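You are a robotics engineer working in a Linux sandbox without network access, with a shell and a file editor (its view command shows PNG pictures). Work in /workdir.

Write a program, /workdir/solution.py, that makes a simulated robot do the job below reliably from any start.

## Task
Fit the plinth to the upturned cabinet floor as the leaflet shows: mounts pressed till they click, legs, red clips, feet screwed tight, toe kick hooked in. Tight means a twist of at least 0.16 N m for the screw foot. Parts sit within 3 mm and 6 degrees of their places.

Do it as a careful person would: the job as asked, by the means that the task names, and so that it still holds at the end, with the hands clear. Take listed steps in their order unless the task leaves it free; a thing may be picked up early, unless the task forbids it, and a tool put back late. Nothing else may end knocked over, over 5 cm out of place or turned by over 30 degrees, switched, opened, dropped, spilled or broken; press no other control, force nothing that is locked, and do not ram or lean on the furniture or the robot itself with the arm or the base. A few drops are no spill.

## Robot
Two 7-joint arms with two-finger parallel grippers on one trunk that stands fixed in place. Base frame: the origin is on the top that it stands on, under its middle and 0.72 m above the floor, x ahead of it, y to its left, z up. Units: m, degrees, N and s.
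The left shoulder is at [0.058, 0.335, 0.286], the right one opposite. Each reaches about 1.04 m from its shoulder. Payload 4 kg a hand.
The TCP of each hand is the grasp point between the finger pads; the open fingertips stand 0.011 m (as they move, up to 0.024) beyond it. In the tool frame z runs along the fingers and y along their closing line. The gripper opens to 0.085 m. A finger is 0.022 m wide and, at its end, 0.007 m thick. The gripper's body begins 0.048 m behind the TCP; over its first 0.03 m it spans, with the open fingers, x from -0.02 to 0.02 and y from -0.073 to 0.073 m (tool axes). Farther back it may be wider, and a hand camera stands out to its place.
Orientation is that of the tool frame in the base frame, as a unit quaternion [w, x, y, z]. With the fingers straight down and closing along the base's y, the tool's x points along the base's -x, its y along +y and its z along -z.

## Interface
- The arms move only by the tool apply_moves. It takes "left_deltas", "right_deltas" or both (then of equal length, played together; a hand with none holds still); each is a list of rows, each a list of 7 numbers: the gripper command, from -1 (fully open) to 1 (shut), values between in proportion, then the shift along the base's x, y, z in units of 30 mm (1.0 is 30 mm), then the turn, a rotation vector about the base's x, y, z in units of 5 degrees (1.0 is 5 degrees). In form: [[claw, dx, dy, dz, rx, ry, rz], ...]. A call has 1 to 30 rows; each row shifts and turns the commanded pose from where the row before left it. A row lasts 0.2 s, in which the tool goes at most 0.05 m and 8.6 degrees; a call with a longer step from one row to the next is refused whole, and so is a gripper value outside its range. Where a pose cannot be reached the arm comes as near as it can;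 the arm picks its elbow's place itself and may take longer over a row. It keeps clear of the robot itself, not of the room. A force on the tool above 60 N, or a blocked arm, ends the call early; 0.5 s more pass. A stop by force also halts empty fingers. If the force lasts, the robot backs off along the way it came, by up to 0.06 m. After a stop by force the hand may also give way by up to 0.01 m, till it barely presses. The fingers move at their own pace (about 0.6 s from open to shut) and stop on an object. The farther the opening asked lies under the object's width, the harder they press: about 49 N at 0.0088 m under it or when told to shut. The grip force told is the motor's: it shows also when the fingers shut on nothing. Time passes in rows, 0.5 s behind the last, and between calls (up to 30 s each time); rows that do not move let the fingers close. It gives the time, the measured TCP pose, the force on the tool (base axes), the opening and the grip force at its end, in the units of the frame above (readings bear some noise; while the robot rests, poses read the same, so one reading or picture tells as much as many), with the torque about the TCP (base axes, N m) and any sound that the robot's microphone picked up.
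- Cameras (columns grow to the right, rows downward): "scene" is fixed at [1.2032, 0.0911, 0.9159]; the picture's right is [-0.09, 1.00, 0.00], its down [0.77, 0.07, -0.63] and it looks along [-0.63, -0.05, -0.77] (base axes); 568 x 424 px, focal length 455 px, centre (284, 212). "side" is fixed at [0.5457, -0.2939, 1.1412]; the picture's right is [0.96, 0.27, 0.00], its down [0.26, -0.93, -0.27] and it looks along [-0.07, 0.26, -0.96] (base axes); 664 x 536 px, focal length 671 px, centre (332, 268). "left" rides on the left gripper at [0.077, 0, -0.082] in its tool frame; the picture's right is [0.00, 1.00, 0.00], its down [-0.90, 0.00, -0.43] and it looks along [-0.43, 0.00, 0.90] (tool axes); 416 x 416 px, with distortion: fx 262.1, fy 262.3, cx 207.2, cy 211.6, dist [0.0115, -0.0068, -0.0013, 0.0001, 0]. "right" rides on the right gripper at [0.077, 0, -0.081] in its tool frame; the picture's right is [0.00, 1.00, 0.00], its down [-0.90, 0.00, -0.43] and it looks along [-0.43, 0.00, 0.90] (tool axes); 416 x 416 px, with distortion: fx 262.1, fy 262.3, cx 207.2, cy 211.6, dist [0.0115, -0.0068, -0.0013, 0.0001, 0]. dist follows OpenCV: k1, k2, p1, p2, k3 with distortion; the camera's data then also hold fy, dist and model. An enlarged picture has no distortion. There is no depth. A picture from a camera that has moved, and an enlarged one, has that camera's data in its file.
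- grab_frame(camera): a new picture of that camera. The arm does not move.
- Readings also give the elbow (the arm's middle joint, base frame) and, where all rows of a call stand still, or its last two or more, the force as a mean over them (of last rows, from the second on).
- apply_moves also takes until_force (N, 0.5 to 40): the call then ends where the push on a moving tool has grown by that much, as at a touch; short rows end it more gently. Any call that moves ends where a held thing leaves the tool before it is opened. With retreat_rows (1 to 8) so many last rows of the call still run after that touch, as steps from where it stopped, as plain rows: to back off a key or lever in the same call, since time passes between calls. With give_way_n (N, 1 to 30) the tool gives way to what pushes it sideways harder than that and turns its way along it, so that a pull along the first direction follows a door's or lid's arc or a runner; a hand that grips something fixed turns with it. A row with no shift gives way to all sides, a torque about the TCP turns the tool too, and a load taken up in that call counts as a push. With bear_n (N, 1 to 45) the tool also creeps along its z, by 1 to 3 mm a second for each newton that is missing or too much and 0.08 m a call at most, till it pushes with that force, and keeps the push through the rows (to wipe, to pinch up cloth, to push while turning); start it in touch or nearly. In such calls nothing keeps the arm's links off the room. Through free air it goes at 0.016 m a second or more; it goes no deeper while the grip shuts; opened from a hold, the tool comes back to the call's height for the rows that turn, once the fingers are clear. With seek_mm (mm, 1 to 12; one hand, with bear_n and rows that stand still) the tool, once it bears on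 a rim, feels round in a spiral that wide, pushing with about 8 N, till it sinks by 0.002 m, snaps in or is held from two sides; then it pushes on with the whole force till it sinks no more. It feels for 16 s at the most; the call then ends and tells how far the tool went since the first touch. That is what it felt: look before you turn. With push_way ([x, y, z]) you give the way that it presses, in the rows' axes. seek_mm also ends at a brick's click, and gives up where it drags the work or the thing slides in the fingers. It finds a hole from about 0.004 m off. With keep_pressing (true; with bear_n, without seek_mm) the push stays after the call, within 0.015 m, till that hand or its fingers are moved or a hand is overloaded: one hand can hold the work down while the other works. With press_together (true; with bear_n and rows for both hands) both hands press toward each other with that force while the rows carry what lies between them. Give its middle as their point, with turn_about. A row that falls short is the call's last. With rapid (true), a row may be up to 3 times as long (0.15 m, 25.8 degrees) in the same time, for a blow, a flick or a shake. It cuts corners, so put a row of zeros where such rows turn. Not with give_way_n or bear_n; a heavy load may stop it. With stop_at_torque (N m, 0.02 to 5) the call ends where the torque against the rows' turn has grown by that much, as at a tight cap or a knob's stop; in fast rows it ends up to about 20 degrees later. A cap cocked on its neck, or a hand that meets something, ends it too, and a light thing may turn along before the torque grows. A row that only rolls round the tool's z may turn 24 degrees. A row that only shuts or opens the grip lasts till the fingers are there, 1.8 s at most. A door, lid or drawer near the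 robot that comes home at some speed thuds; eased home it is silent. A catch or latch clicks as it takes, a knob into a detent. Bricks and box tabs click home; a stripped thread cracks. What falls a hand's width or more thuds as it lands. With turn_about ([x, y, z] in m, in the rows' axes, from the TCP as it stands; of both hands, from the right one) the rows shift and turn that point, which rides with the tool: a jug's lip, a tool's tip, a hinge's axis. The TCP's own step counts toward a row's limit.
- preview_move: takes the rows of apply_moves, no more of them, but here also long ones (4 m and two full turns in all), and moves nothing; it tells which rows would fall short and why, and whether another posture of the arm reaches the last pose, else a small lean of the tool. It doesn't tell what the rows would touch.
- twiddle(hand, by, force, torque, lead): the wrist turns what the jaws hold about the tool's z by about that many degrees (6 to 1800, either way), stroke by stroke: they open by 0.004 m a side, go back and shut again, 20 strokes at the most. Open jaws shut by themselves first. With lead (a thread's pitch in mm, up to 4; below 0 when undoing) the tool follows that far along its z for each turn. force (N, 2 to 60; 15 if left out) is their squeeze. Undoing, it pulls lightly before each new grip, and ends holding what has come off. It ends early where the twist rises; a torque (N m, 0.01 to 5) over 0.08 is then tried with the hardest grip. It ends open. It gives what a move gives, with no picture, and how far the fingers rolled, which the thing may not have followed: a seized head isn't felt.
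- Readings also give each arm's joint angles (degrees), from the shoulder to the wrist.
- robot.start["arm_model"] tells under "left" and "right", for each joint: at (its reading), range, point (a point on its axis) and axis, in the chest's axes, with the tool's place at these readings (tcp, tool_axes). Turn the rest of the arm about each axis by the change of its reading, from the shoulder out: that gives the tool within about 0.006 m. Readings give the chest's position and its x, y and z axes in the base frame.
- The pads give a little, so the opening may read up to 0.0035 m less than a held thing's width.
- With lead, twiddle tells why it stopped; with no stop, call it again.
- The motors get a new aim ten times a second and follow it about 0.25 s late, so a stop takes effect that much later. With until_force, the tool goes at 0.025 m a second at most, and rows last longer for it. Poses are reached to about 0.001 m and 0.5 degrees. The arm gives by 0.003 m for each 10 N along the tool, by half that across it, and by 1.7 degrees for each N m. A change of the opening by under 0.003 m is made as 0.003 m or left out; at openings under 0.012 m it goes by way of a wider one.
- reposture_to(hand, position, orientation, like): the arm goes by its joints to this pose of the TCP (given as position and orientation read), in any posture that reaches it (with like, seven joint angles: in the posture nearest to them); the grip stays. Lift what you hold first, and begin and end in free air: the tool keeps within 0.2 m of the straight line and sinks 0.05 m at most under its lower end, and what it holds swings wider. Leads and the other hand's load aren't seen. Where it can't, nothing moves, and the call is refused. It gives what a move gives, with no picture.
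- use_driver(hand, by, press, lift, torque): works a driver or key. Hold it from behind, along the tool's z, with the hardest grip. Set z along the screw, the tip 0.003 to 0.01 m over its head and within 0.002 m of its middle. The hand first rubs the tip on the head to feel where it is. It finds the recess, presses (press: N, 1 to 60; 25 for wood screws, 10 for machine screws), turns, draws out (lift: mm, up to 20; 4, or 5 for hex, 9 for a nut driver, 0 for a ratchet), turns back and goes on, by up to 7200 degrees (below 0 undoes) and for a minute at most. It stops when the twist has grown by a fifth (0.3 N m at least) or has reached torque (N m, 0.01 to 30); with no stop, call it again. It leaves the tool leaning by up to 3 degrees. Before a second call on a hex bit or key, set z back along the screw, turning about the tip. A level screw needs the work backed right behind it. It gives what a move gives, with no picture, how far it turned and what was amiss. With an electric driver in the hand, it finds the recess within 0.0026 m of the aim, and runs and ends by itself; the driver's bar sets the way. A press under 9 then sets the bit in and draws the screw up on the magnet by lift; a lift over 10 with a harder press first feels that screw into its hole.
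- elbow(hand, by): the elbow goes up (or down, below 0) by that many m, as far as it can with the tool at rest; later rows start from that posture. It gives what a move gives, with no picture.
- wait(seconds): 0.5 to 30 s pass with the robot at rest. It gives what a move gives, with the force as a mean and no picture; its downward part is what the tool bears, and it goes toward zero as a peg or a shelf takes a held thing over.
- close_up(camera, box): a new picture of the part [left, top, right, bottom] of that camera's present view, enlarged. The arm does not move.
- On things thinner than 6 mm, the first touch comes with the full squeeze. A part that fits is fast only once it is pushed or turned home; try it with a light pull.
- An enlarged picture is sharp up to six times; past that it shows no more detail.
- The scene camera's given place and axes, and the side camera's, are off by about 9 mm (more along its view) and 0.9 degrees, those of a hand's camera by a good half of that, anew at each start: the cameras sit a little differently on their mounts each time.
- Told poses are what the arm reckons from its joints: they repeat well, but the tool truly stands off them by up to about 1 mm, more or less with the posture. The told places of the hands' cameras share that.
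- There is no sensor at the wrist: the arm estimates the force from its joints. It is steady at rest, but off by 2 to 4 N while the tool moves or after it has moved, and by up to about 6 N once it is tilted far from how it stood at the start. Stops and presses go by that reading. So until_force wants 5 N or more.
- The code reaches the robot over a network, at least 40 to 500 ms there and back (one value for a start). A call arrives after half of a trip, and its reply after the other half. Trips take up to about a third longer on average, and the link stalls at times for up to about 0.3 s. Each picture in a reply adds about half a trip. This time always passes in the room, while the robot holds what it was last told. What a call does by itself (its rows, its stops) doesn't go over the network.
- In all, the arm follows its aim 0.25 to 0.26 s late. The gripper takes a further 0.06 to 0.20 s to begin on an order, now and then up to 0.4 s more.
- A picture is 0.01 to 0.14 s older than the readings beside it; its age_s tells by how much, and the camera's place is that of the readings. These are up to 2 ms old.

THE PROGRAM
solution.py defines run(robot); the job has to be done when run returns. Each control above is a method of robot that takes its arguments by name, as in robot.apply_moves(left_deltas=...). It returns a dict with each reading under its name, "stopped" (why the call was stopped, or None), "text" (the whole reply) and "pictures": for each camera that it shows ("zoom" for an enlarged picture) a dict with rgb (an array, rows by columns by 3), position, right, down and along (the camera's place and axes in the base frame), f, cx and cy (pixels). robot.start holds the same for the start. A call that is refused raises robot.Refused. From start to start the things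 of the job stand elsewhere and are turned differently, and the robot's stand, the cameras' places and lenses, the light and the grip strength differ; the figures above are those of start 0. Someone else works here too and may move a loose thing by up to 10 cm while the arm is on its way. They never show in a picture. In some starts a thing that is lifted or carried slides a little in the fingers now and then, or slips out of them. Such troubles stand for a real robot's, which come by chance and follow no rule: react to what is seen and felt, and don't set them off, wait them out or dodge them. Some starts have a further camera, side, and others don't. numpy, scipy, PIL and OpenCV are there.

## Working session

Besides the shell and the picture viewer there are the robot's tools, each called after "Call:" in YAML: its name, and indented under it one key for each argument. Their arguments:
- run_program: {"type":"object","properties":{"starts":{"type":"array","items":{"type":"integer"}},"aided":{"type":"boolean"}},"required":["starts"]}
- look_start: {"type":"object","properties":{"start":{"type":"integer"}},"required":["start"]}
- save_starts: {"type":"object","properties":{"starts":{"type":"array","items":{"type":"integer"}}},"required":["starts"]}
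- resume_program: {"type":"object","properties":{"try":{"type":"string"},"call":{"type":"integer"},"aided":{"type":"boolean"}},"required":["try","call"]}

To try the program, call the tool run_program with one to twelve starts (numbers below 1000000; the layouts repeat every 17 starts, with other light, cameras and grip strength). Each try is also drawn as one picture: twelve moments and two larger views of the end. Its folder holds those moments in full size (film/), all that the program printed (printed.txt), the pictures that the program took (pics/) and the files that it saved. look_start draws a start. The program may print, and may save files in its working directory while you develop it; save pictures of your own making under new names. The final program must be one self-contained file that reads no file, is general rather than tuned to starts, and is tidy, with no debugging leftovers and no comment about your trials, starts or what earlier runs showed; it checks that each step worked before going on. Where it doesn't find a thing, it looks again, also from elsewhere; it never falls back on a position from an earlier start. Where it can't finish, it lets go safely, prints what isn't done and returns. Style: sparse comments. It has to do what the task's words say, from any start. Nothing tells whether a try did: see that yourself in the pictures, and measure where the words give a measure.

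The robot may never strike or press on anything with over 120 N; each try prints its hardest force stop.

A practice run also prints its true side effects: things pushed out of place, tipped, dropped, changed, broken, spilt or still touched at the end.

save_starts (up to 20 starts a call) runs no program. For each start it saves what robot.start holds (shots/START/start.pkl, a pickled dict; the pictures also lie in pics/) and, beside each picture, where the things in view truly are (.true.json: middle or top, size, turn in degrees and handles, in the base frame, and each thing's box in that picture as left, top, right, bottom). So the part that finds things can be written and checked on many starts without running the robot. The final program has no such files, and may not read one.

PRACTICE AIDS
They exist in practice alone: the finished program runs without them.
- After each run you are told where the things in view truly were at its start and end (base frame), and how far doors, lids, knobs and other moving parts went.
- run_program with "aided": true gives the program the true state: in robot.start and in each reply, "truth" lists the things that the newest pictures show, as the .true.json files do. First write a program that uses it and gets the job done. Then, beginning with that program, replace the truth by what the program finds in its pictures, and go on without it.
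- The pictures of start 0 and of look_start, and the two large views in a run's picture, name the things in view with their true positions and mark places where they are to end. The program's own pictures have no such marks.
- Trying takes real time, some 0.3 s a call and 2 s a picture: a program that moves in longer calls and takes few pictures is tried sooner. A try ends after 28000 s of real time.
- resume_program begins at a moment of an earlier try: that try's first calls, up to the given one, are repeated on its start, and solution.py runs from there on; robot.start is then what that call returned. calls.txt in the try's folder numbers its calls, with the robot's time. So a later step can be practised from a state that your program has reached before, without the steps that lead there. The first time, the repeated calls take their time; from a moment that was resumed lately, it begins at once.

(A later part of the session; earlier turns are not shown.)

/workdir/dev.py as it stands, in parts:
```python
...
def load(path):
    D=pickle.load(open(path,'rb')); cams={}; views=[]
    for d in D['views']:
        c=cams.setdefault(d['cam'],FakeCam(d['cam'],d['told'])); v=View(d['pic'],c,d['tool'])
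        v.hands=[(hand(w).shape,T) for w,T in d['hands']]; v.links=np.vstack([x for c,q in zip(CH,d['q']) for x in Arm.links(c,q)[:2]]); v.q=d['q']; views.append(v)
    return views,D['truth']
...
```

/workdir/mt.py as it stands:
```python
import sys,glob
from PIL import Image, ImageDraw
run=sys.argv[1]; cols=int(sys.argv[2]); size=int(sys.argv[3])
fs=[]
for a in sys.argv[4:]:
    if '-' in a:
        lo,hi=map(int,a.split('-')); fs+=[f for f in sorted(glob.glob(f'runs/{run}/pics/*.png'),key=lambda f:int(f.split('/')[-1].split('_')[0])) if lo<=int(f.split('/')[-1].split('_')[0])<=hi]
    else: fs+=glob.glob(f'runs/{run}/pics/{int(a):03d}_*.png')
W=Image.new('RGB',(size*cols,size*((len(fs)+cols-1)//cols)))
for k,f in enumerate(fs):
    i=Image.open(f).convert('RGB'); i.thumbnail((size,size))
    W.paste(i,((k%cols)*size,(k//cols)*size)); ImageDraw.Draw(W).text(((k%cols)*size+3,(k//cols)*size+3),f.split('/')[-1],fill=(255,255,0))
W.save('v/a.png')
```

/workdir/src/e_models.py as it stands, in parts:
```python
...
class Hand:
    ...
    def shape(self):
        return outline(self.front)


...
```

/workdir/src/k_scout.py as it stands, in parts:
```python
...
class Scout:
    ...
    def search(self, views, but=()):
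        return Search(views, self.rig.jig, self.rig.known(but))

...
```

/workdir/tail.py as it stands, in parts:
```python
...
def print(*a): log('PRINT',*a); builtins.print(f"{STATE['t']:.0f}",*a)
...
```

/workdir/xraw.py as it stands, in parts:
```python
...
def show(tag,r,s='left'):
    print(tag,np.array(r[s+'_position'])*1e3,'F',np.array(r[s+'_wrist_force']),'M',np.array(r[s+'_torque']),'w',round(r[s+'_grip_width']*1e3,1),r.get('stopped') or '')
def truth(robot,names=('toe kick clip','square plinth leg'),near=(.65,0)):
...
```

View /workdir/v/a.png

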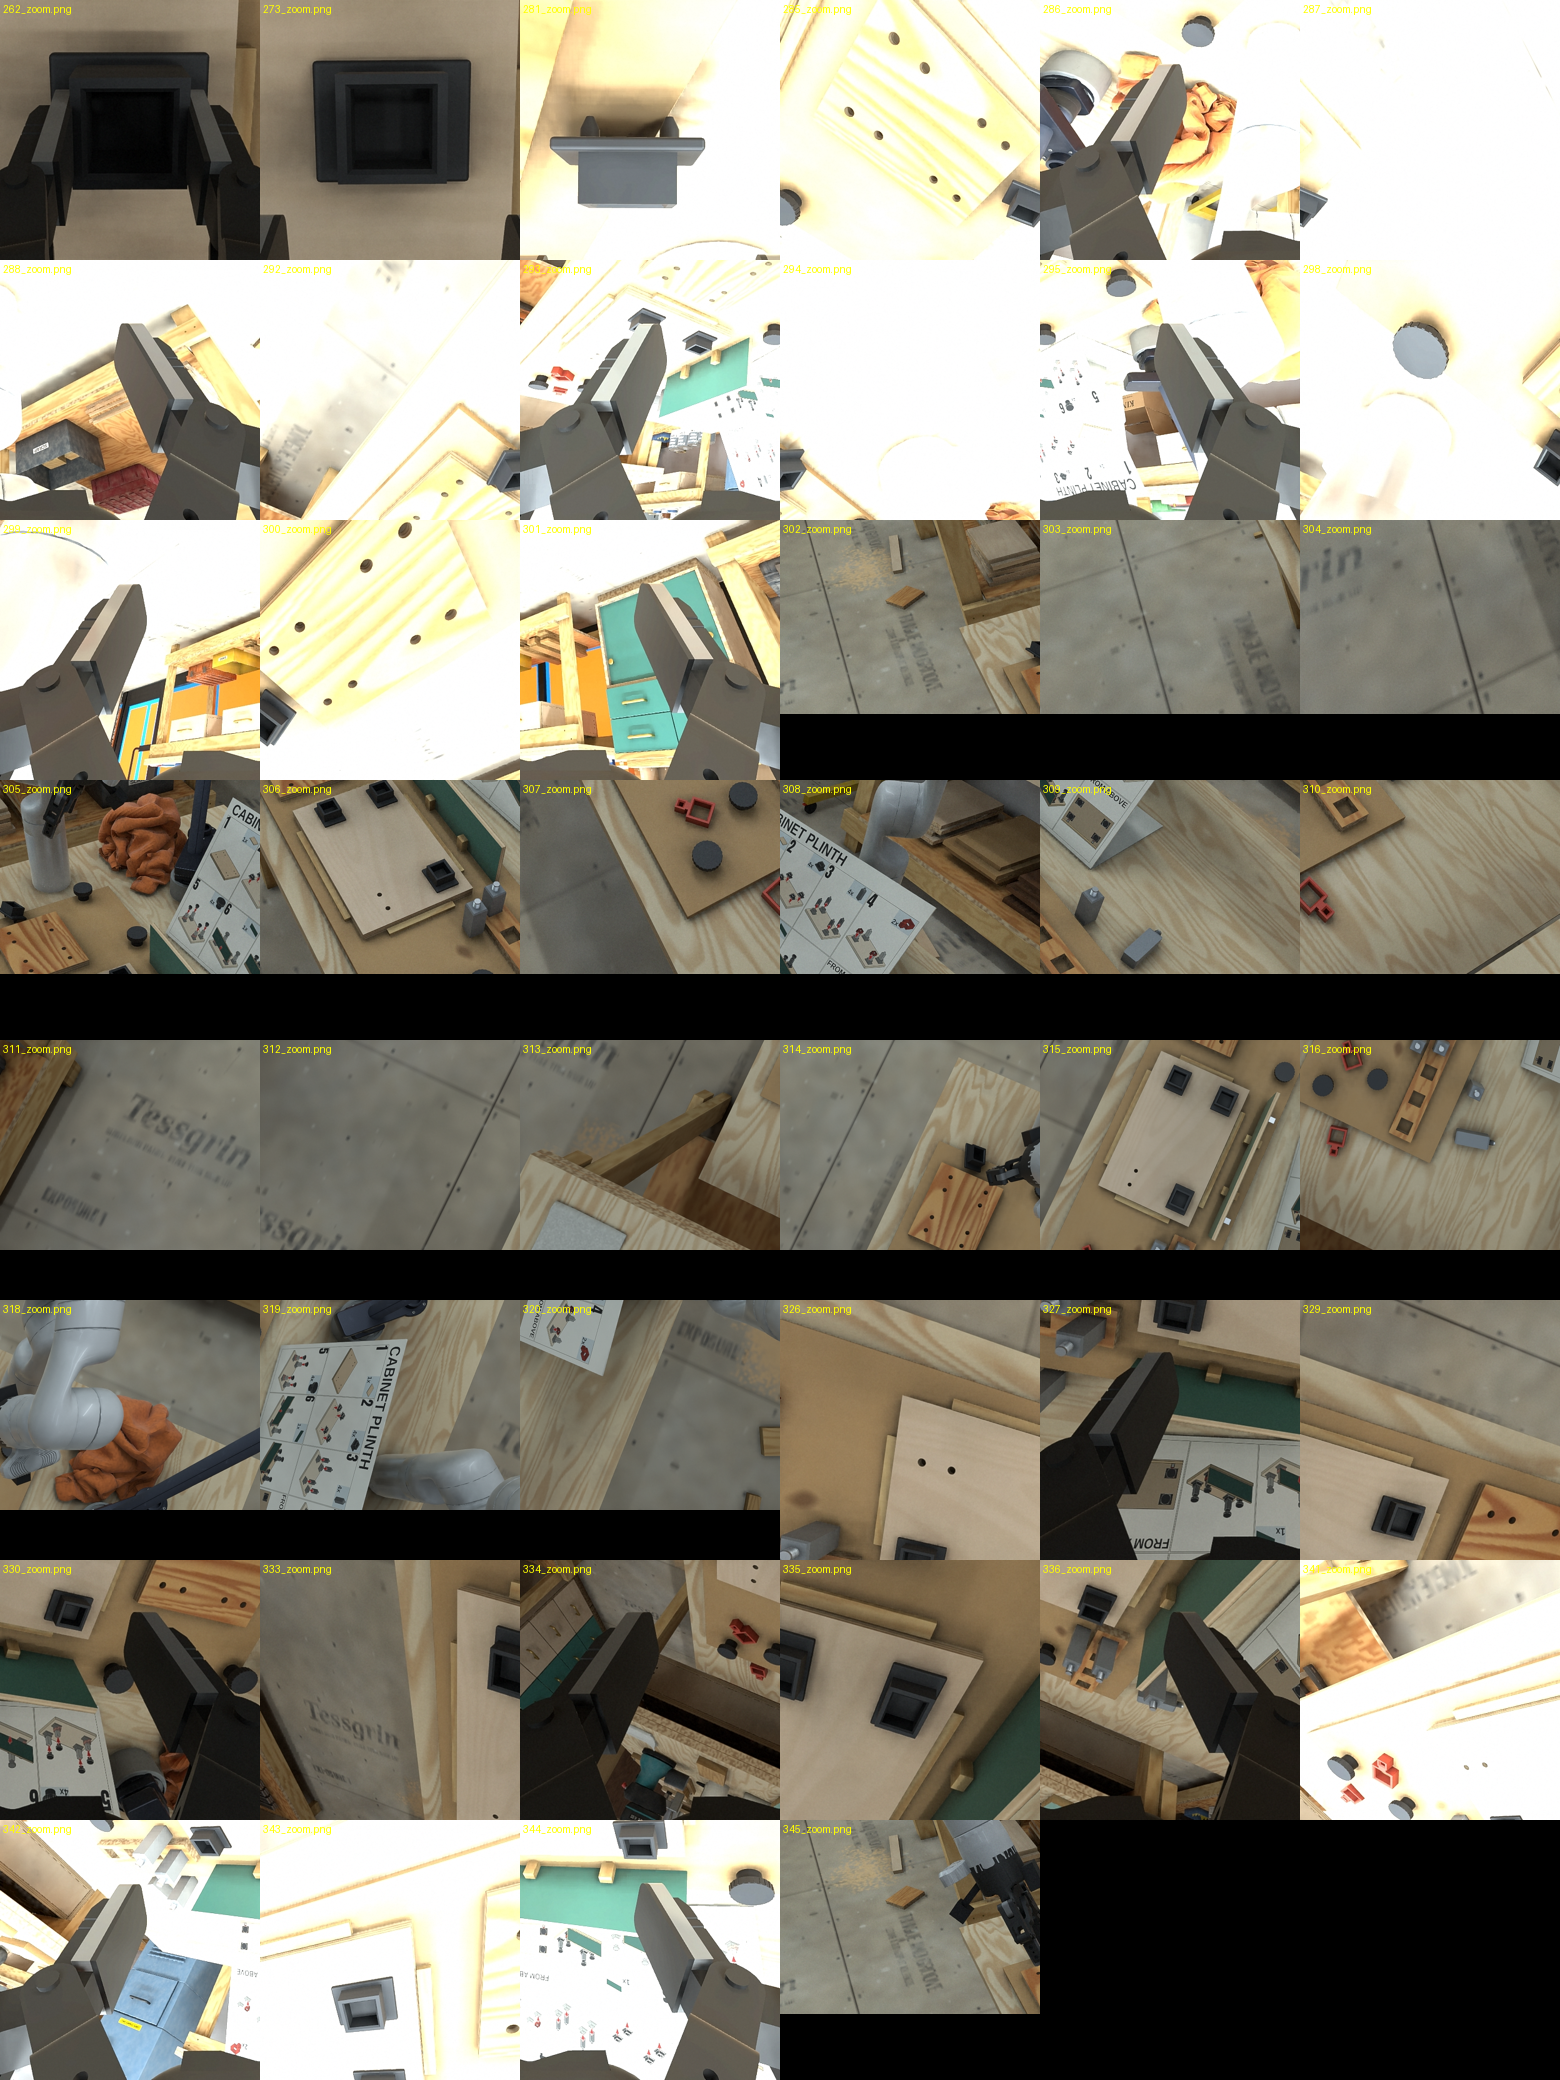

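```bash
cd /workdir && cat > bright.py <<'EOF'
import sys,glob,json,numpy as np
from PIL import Image
run=sys.argv[1]; last=int(sys.argv[2])
fs=sorted(glob.glob(f'runs/{run}/pics/*.png'),key=lambda f:int(f.split('/')[-1].split('_')[0]))
out=[]
for f in fs:
    n=int(f.split('/')[-1].split('_')[0])
    if n>last: break
    im=np.array(Image.open(f).convert('RGB'))
    try: j=json.load(open(f[:-4]+'.json'))
    except: j={}
    if im.shape[0]==416 or n==0:
        p=j.get('position',[0,0,0])
        out.append(f"{f.split('/')[-1][:-4].replace('_zoom','')}:{np.median(im):.0f}/{(im.min(2)>250).mean():.2f}(y{p[1]:+.2f})")
print(' '.join(out))
EOF
python3 bright.py 023_start89 290; python3 mt.py 023_start89 4 390 0-8
```

```text
000_scene:123/0.00(y+0.25) 000_left:127/0.00(y+0.26) 000_right:255/0.61(y-0.11) 000_side:111/0.00(y+0.11) 032:234/0.31(y-0.15) 033:255/0.63(y-0.15) 034:202/0.43(y-0.15) 035:254/0.39(y-0.15) 036:255/0.35(y-0.15) 037:255/0.85(y-0.15) 039:255/0.91(y-0.15) 040:255/0.74(y-0.15) 041:199/0.46(y-0.15) 045:255/0.78(y-0.46) 046:254/0.57(y-0.46) 047:109/0.24(y-0.46) 048:255/0.49(y-0.46) 049:254/0.42(y-0.46) 050:203/0.24(y-0.46) 052:255/0.76(y-0.46) 053:255/0.85(y-0.46) 054:147/0.32(y-0.46) 058:255/0.95(y-0.20) 059:255/0.79(y-0.20) 060:133/0.08(y-0.20) 061:255/0.69(y-0.20) 062:255/0.53(y-0.20) 063:254/0.48(y-0.20) 065:255/0.68(y-0.20) 066:255/0.66(y-0.20) 067:136/0.27(y-0.20) 071:255/0.66(y+0.08) 072:254/0.47(y+0.08) 073:255/0.49(y+0.08) 074:254/0.60(y+0.08) 078:255/0.56(y-0.07) 079:254/0.50(y-0.07) 080:255/0.75(y-0.07) 081:220/0.30(y-0.07) 088:104/0.00(y+0.24) 089:88/0.00(y+0.24) 090:33/0.00(y+0.24) 091:111/0.00(y+0.24) 092:109/0.00(y+0.24) 093:89/0.00(y+0.24) 094:112/0.00(y+0.24) 095:113/0.00(y+0.24) 097:77/0.00(y+0.24) 101:122/0.00(y+0.55) 102:90/0.00(y+0.55)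 103:27/0.00(y+0.55) 104:125/0.00(y+0.55) 105:95/0.00(y+0.55) 106:50/0.00(y+0.55) 107:105/0.00(y+0.55) 109:53/0.00(y+0.55) 110:36/0.00(y+0.55) 115:135/0.00(y+0.10) 116:78/0.00(y+0.10) 117:38/0.00(y+0.10) 118:91/0.00(y+0.10) 119:80/0.00(y+0.10) 120:80/0.00(y+0.10) 121:123/0.00(y+0.10) 122:106/0.00(y+0.10) 124:31/0.00(y+0.10) 127:114/0.00(y-0.05) 128:87/0.00(y-0.05) 130:128/0.00(y-0.05) 131:72/0.00(y-0.05) 134:110/0.00(y+0.24) 136:67/0.00(y+0.24) 137:126/0.00(y+0.24) 138:66/0.00(y+0.24) 142:126/0.00(y-0.04) 143:75/0.00(y-0.04) 144:124/0.00(y-0.04) 145:72/0.00(y-0.04) 148:109/0.00(y-0.16) 150:52/0.00(y-0.16) 151:121/0.00(y-0.16) 152:70/0.00(y-0.16) 158:254/0.53(y-0.28) 159:191/0.27(y-0.28) 160:255/0.66(y-0.28) 161:210/0.41(y-0.28) 188:82/0.00(y-0.20) 194:51/0.00(y-0.20) 197:50/0.00(y-0.08) 202:30/0.00(y-0.10) 213:102/0.00(y-0.10) 217:72/0.00(y+0.01) 223:36/0.00(y-0.01) 228:44/0.00(y+0.10) 232:41/0.00(y+0.08) 244:105/0.00(y+0.10) 248:68/0.00(y-0.28) 254:42/0.00(y-0.29) 257:64/0.00(y-0.14) 262:55/0.00(y-0.16) 273:115/0.00(y-0.15) 281:254/0.38(y-0.42) 285:254/0.19(y-0.36) 286:236/0.36(y-0.36) 287:255/0.95(y-0.36) 288:193/0.36(y-0.36)
```

View /workdir/v/a.png

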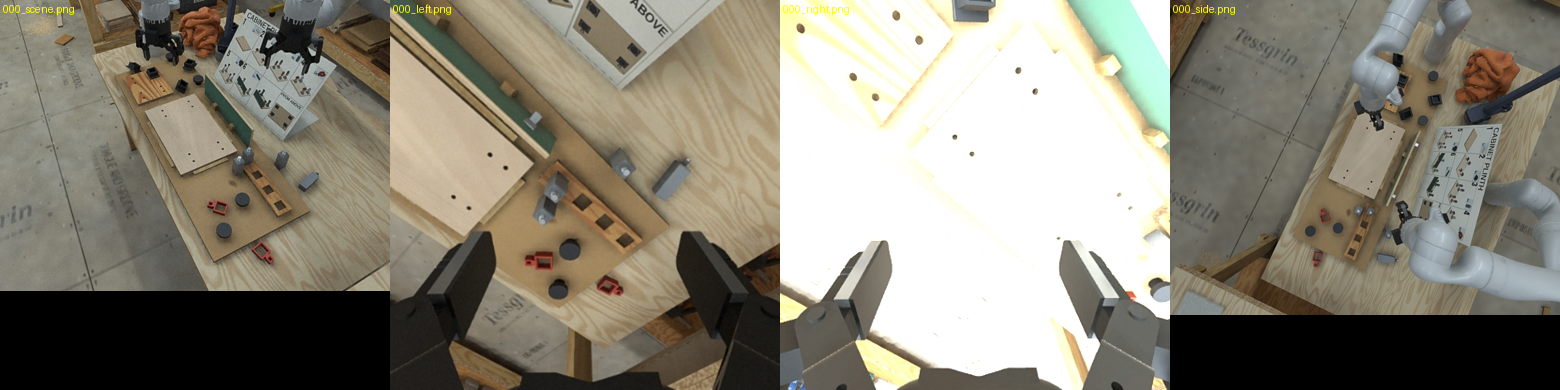

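```bash
cd /workdir && cat > bright0.py <<'EOF'
import sys,glob,re,numpy as np
from PIL import Image
rows={}
for f in glob.glob('runs/*/pics/000_*.png')+glob.glob('shots/*/pics/000_*.png'):
    s=int(re.search(r'(?:start|shots/)(\d+)',f).group(1)); cam=f.split('_')[-1][:-4]
    if cam not in('left','right','scene','side'): continue
    if cam in rows.get(s,{}): continue
    im=np.array(Image.open(f).convert('RGB'))
    rows.setdefault(s,{})[cam]=(int(np.median(im)),round((im.max(2)>250).mean(),2))
print(len(rows))
for cam in('left','right','scene','side'):
    v=sorted((r[cam],s) for s,r in rows.items() if cam in r)
    print(cam,len(v),'low',v[:5],'median',v[len(v)//2],'high',v[-7:])
EOF
python3 bright0.py; ls shots | tr '\n' ' '; cat src/c_view.py
```

```text
59
left 59 low [((109, np.float64(0.0)), 53), ((110, np.float64(0.0)), 52), ((111, np.float64(0.0)), 63), ((112, np.float64(0.0)), 68), ((113, np.float64(0.0)), 87)] median ((135, np.float64(0.0)), 85) high [((159, np.float64(0.0)), 12), ((159, np.float64(0.0)), 69), ((161, np.float64(0.07)), 13), ((162, np.float64(0.0)), 77), ((164, np.float64(0.0)), 54), ((169, np.float64(0.11)), 1001), ((174, np.float64(0.13)), 40)]
right 59 low [((99, np.float64(0.0)), 60), ((104, np.float64(0.0)), 53), ((107, np.float64(0.0)), 6), ((109, np.float64(0.0)), 88), ((110, np.float64(0.0)), 4)] median ((136, np.float64(0.0)), 87) high [((159, np.float64(0.01)), 9), ((166, np.float64(0.05)), 40), ((168, np.float64(0.14)), 14), ((170, np.float64(0.09)), 0), ((173, np.float64(0.02)), 12), ((174, np.float64(0.02)), 69), ((255, np.float64(0.8)), 89)]
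scene 59 low [((96, np.float64(0.0)), 52), ((102, np.float64(0.0)), 71), ((103, np.float64(0.0)), 68), ((110, np.float64(0.0)), 50), ((111, np.float64(0.0)), 2)] median ((124, np.float64(0.0)), 83) high [((151, np.float64(0.0)), 0), ((151, np.float64(0.0)), 69), ((153, np.float64(0.02)), 1), ((155, np.float64(0.0)), 1001), ((157, np.float64(0.01)), 35), ((164, np.float64(0.12)), 62), ((169, np.float64(0.18)), 54)]
side 59 low [((91, np.float64(0.0)), 50), ((99, np.float64(0.0)), 68), ((100, np.float64(0.0)), 53), ((105, np.float64(0.0)), 87), ((110, np.float64(0.0)), 63)] median ((128, np.float64(0.0)), 83) high [((151, np.float64(0.0)), 1001), ((152, np.float64(0.0)), 91), ((155, np.float64(0.0)), 9), ((158, np.float64(0.03)), 54), ((161, np.float64(0.01)), 12), ((177, np.float64(0.09)), 77), ((178, np.float64(0.14)), 51)]
0 1 10 1001 11 12 13 14 15 17 18 2 3 4 5 50 6 67 7 8 9 # ---------------------------------------------------------------- pictures

def hidden_from(eye, points, blockers):
    hidden = np.zeros(len(points), bool)
    rays = unit(points - eye)
    for shape, T in blockers:
        way = T[:3, 3] - eye
        if len(rays) and (rays @ way).max() ** 2 > way @ way - shape.radius ** 2:
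            hidden |= shape.covers(-way @ T[:3, :3], (points - T[:3, 3]) @ T[:3, :3], -0.002)
    return hidden


def colour_maps(rgb, board):
    """For each colour, how surely (0 to 255) each pixel has it, going by how the jig's board looks."""
    r, g, b = np.moveaxis(np.log(rgb + np.float32(4)) - board, -1, 0)
    light, warm, purple = (r + g + b) / 3, r - b, r - 2 * g + b

    def ramp(value, width):
        return np.clip(0.5 + value / width, 0, 1)

    plain = (ramp(0.18 - abs(purple - 0.16) + 0.4 * np.maximum(-0.9 - light, 0), 0.1)
             * ramp(np.interp(light, (-1.8, -1.05, 0.3), (0.3, -0.14, -0.39)) - warm, 0.1))
    dark = np.interp(warm, (-0.56, -0.45, -0.3, 0), (-0.35, -0.8, -1, -1.2)) - light
    maps = {"black": plain * ramp(dark + 0.08, 0.2), "grey": plain * ramp(0.12 - dark, 0.2),
            "white": plain * ramp(light + 0.2, 0.2), "red": ramp(purple - 0.35, 0.15) * ramp(warm, 0.2),
            "green": ramp(-0.03 - purple, 0.08) * ramp(-0.2 - warm, 0.1),
            "orange": ramp(warm - 0.45, 0.1) * ramp(0.42 - purple, 0.1)}
    return {name: (255 * share).astype(np.uint8) for name, share in maps.items()}


class View:
    """One picture with the camera's pose (x right, y down, z along)."""

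    def __init__(self, picture, camera, tool):
        self.rgb = cv2.GaussianBlur(picture["rgb"], (0, 0), 0.7)
        self.f = float(picture["f"])
        self.centre = np.array([picture["cx"], picture["cy"]]) - 0.5
        self.size = np.array(self.rgb.shape[1::-1])
        self.camera, self.tool = camera, tool
        self.T = tool @ camera.mount
        self.hands, self.links = [], np.zeros((0, 4))

    @property
    def eye(self):
        return self.T[:3, 3]

    def project(self, points):
        q = (points - self.eye) @ self.T[:3, :3]
        return self.f * q[..., :2] / np.maximum(q[..., 2:], 1e-3) + self.centre

    def depth(self, points):
        return (points - self.eye) @ self.T[:3, 2]

    def rays(self, pixels):
        q = (np.asarray(pixels) - self.centre) / self.f
        return np.concatenate([q, np.ones_like(q[..., :1])], -1) @ self.T[:3, :3].T

    def on_plane(self, pixels, z):
        rays = self.rays(pixels)
        return self.eye + rays * (z - self.eye[2]) / np.minimum(rays[..., 2:], -1e-3)

    def sample(self, pixels, image=None):
        grid = pixels.reshape(len(pixels), -1, 2).astype(np.float32)
        image = self.rgb if image is None else image
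        found = cv2.remap(image, grid, None, cv2.INTER_LINEAR, borderMode=cv2.BORDER_REPLICATE)
        return found.reshape(pixels.shape[:-1] + image.shape[2:]).astype(np.float32)

    def frames(self, points):
        uv = self.project(points)
        return ((uv > 3) & (uv < self.size - 4)).all(-1) & (self.depth(points) > 0.02)

    def shows(self, points, blockers=()):
        return self.frames(points) & ~hidden_from(self.eye, points, [*self.hands, *blockers])

    def paint(self, image, shape, T, value):
        """Fills the shape's outline."""
        quads = place(T, shape.quads.reshape(-1, 3)).reshape(-1, 4, 3)
        for quad in quads[self.depth(quads).min(1) > 0.004]:
            corners = np.clip(self.project(quad), -3e4, 3e4)
            cv2.fillConvexPoly(image, (corners * 16).astype(np.int32), value, shift=4)

    def colours(self):
        strips = [colour_maps(rgb, self.camera.board) for rgb in np.array_split(self.rgb, 8)]
        return {name: np.vstack([strip[name] for strip in strips]) for name in strips[0]}

    def edges(self, points, along, reach):
        """Looks across each edge for the likeliest step in colour: how far aside, and how surely."""
        uv = self.project(points)
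        tangent = unit(self.project(points + 1e-4 * along) - uv)
        normal = tangent[:, ::-1] * (1, -1)
        span = max(reach * self.f / np.median(self.depth(points)), 1.5)
        step = max(1.0, span / 12)
        offsets = np.arange(-np.ceil(span / step) - 2, np.ceil(span / step) + 3) * step
        grid = (uv[:, None, None] + offsets[:, None, None] * normal[:, None, None]
                + np.array([-3, -1.5, 0, 1.5, 3])[:, None] * tangent[:, None, None])
        strip = self.sample(grid).mean(2)
        jump = np.linalg.norm(strip[:, 2:] - strip[:, :-2], axis=2)
        level = np.linalg.norm(strip[:, 2:] + strip[:, :-2], axis=2) / 2
        contrast = (jump / (level + 25))[:, 1:-1]
        left, mid, right = jump[:, :-2], jump[:, 1:-1], jump[:, 2:]
        where = offsets[2:-2] + step * np.clip(0.5 * (left - right) / np.minimum(
            left - 2 * mid + right, -1e-6), -0.5, 0.5)
        merit = (np.tanh(contrast / 0.15) * np.exp(-0.7 * (where / span) ** 2)
                 * ((mid >= left) & (mid > right)))
        best = np.arange(len(uv)), merit.argmax(1)
        hit = uv + where[best][:, None] * normal
        planes = unit(np.cross(self.rays(hit), self.rays(hit + tangent)))
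        misfit = np.einsum("ni,ni->n", planes, points - self.eye)
        return planes, misfit, np.tanh(contrast[best] / 0.1) ** 2 * (merit[best] > 0)


def in_sight(shape, T, view, blockers=()):
    """The visible edge points, their directions, and the way out for those on the outline."""
    seen, out = shape.visible(place(inv(T), view.eye))
    points = place(T, shape.points[seen])
    ok = view.shows(points, blockers)
    return points[ok], shape.along[seen[ok]] @ T[:3, :3].T, out[ok] @ T[:3, :3].T


def sharp_edges(view, points, along, out, reach):
    planes, misfit, weight = view.edges(points, along, reach)
    return planes, misfit, weight * np.where(out.any(1), 1, 0.5) / (1 + (2.5 * misfit / reach) ** 2)


def fit(shape, T, views, blockers=(), reaches=(2.5, 1.5, 1.5, 1, 0.7), stiffness=None, finder=sharp_edges):
    """Pulls the shape's edges onto those of the pictures; stiffness (6 x 6) holds it near T."""
    moved = np.zeros(6)
    for reach in np.array(reaches) * MM:
        H = np.diag([1e-2] * 3 + [1e-5] * 3)
        g = np.zeros(6)
        for view in views:
            points, along, out = in_sight(shape, T, view, blockers)
            if len(points) > 3:
                planes, misfit, weight = finder(view, points, along, out, reach)
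                J = np.hstack([planes, np.cross(points - T[:3, 3], planes)])
                H, g = H + J.T @ (J * weight[:, None]), g + J.T @ (weight * misfit)
        if stiffness is not None:
            H, g = H + stiffness, g + stiffness @ moved
        step = -np.linalg.solve(H, g)
        moved += step
        T = pose(T[:3, 3] + step[:3], Rotation.from_rotvec(step[3:]).as_matrix() @ T[:3, :3])
    return T


def firm(shifts, turns, R=np.eye(3)):
    """The stiffness for a pose that is known to so many mm and degrees along and about R's axes."""
    axes = np.kron(np.eye(2), R)
    return axes @ np.diag((1.5 * MM / np.r_[np.multiply(shifts, MM), np.radians(turns)]) ** 2) @ axes.T
```

Call:
save_starts:
  starts: [2000,2001,2002,2003,2004,2005,2006,2007,2008,2009,2010,2011,2012,2013,2014,2015,2016,2017,2018,2019]

```text
shots/2000: start.pkl, pics/000_scene.true.json, pics/000_right.true.json, pics/000_left.true.json, pics/000_side.true.json
shots/2001: start.pkl, pics/000_scene.true.json, pics/000_right.true.json, pics/000_left.true.json, pics/000_side.true.json
shots/2002: start.pkl, pics/000_scene.true.json, pics/000_right.true.json, pics/000_left.true.json, pics/000_side.true.json
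shots/2003: start.pkl, pics/000_scene.true.json, pics/000_right.true.json, pics/000_left.true.json, pics/000_side.true.json
shots/2004: start.pkl, pics/000_scene.true.json, pics/000_right.true.json, pics/000_left.true.json, pics/000_side.true.json
shots/2005: start.pkl, pics/000_scene.true.json, pics/000_right.true.json, pics/000_left.true.json, pics/000_side.true.json
shots/2006: start.pkl, pics/000_scene.true.json, pics/000_right.true.json, pics/000_left.true.json, pics/000_side.true.json
shots/2007: start.pkl, pics/000_scene.true.json, pics/000_right.true.json, pics/000_left.true.json, pics/000_side.true.json
shots/2008: start.pkl, pics/000_scene.true.json, pics/000_right.true.json, pics/000_left.true.json, pics/000_side.true.json
shots/2009: start.pkl, pics/000_scene.true.json, pics/000_right.true.json, pics/000_left.true.json, pics/000_side.true.json
shots/2010: start.pkl, pics/000_scene.true.json, pics/000_right.true.json, pics/000_left.true.json, pics/000_side.true.json
shots/2011: start.pkl, pics/000_scene.true.json, pics/000_right.true.json, pics/000_left.true.json, pics/000_side.true.json
shots/2012: start.pkl, pics/000_scene.true.json, pics/000_right.true.json, pics/000_left.true.json, pics/000_side.true.json
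shots/2013: start.pkl, pics/000_scene.true.json, pics/000_right.true.json, pics/000_left.true.json, pics/000_side.true.json
shots/2014: start.pkl, pics/000_scene.true.json, pics/000_right.true.json, pics/000_left.true.json, pics/000_side.true.json
shots/2015: start.pkl, pics/000_scene.true.json, pics/000_right.true.json, pics/000_left.true.json, pics/000_side.true.json
shots/2016: start.pkl, pics/000_scene.true.json, pics/000_right.true.json, pics/000_left.true.json, pics/000_side.true.json
shots/2017: start.pkl, pics/000_scene.true.json, pics/000_right.true.json, pics/000_left.true.json, pics/000_side.true.json
shots/2018: start.pkl, pics/000_scene.true.json, pics/000_right.true.json, pics/000_left.true.json, pics/000_side.true.json
shots/2019: start.pkl, pics/000_scene.true.json, pics/000_right.true.json, pics/000_left.true.json, pics/000_side.true.json
```

Call:
save_starts:
  starts: [2020,2021,2022,2023,2024,2025,2026,2027,2028,2029,2030,2031,2032,2033,2034,2035,2036,2037,2038,2039]

```text
shots/2020: start.pkl, pics/000_scene.true.json, pics/000_right.true.json, pics/000_left.true.json, pics/000_side.true.json
shots/2021: start.pkl, pics/000_scene.true.json, pics/000_right.true.json, pics/000_left.true.json, pics/000_side.true.json
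shots/2022: start.pkl, pics/000_scene.true.json, pics/000_right.true.json, pics/000_left.true.json, pics/000_side.true.json
shots/2023: start.pkl, pics/000_scene.true.json, pics/000_right.true.json, pics/000_left.true.json, pics/000_side.true.json
shots/2024: start.pkl, pics/000_scene.true.json, pics/000_right.true.json, pics/000_left.true.json, pics/000_side.true.json
shots/2025: start.pkl, pics/000_scene.true.json, pics/000_right.true.json, pics/000_left.true.json, pics/000_side.true.json
shots/2026: start.pkl, pics/000_scene.true.json, pics/000_right.true.json, pics/000_left.true.json, pics/000_side.true.json
shots/2027: start.pkl, pics/000_scene.true.json, pics/000_right.true.json, pics/000_left.true.json, pics/000_side.true.json
shots/2028: start.pkl, pics/000_scene.true.json, pics/000_right.true.json, pics/000_left.true.json, pics/000_side.true.json
shots/2029: start.pkl, pics/000_scene.true.json, pics/000_right.true.json, pics/000_left.true.json, pics/000_side.true.json
shots/2030: start.pkl, pics/000_scene.true.json, pics/000_right.true.json, pics/000_left.true.json, pics/000_side.true.json
shots/2031: start.pkl, pics/000_scene.true.json, pics/000_right.true.json, pics/000_left.true.json, pics/000_side.true.json
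shots/2032: start.pkl, pics/000_scene.true.json, pics/000_right.true.json, pics/000_left.true.json, pics/000_side.true.json
shots/2033: start.pkl, pics/000_scene.true.json, pics/000_right.true.json, pics/000_left.true.json, pics/000_side.true.json
shots/2034: start.pkl, pics/000_scene.true.json, pics/000_right.true.json, pics/000_left.true.json, pics/000_side.true.json
shots/2035: start.pkl, pics/000_scene.true.json, pics/000_right.true.json, pics/000_left.true.json, pics/000_side.true.json
shots/2036: start.pkl, pics/000_scene.true.json, pics/000_right.true.json, pics/000_left.true.json, pics/000_side.true.json
shots/2037: start.pkl, pics/000_scene.true.json, pics/000_right.true.json, pics/000_left.true.json, pics/000_side.true.json
shots/2038: start.pkl, pics/000_scene.true.json, pics/000_right.true.json, pics/000_left.true.json, pics/000_side.true.json
shots/2039: start.pkl, pics/000_scene.true.json, pics/000_right.true.json, pics/000_left.true.json, pics/000_side.true.json
```

Call:
save_starts:
  starts: [2044,2061,2078,2095,2112,2129,2146,2163,2180,2197,2040,2041,2042,2043,2045,2046,2047,2048,2049,2050]

```text
shots/2044: start.pkl, pics/000_scene.true.json, pics/000_right.true.json, pics/000_left.true.json, pics/000_side.true.json
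shots/2061: start.pkl, pics/000_scene.true.json, pics/000_right.true.json, pics/000_left.true.json, pics/000_side.true.json
shots/2078: start.pkl, pics/000_scene.true.json, pics/000_right.true.json, pics/000_left.true.json, pics/000_side.true.json
shots/2095: start.pkl, pics/000_scene.true.json, pics/000_right.true.json, pics/000_left.true.json, pics/000_side.true.json
shots/2112: start.pkl, pics/000_scene.true.json, pics/000_right.true.json, pics/000_left.true.json, pics/000_side.true.json
shots/2129: start.pkl, pics/000_scene.true.json, pics/000_right.true.json, pics/000_left.true.json, pics/000_side.true.json
shots/2146: start.pkl, pics/000_scene.true.json, pics/000_right.true.json, pics/000_left.true.json, pics/000_side.true.json
shots/2163: start.pkl, pics/000_scene.true.json, pics/000_right.true.json, pics/000_left.true.json, pics/000_side.true.json
shots/2180: start.pkl, pics/000_scene.true.json, pics/000_right.true.json, pics/000_left.true.json, pics/000_side.true.json
shots/2197: start.pkl, pics/000_scene.true.json, pics/000_right.true.json, pics/000_left.true.json, pics/000_side.true.json
shots/2040: start.pkl, pics/000_scene.true.json, pics/000_right.true.json, pics/000_left.true.json, pics/000_side.true.json
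shots/2041: start.pkl, pics/000_scene.true.json, pics/000_right.true.json, pics/000_left.true.json, pics/000_side.true.json
shots/2042: start.pkl, pics/000_scene.true.json, pics/000_right.true.json, pics/000_left.true.json, pics/000_side.true.json
shots/2043: start.pkl, pics/000_scene.true.json, pics/000_right.true.json, pics/000_left.true.json, pics/000_side.true.json
shots/2045: start.pkl, pics/000_scene.true.json, pics/000_right.true.json, pics/000_left.true.json, pics/000_side.true.json
shots/2046: start.pkl, pics/000_scene.true.json, pics/000_right.true.json, pics/000_left.true.json, pics/000_side.true.json
shots/2047: start.pkl, pics/000_scene.true.json, pics/000_right.true.json, pics/000_left.true.json, pics/000_side.true.json
shots/2048: start.pkl, pics/000_scene.true.json, pics/000_right.true.json, pics/000_left.true.json, pics/000_side.true.json
shots/2049: start.pkl, pics/000_scene.true.json, pics/000_right.true.json, pics/000_left.true.json, pics/000_side.true.json
shots/2050: start.pkl, pics/000_scene.true.json, pics/000_right.true.json, pics/000_left.true.json, pics/000_side.true.json
```

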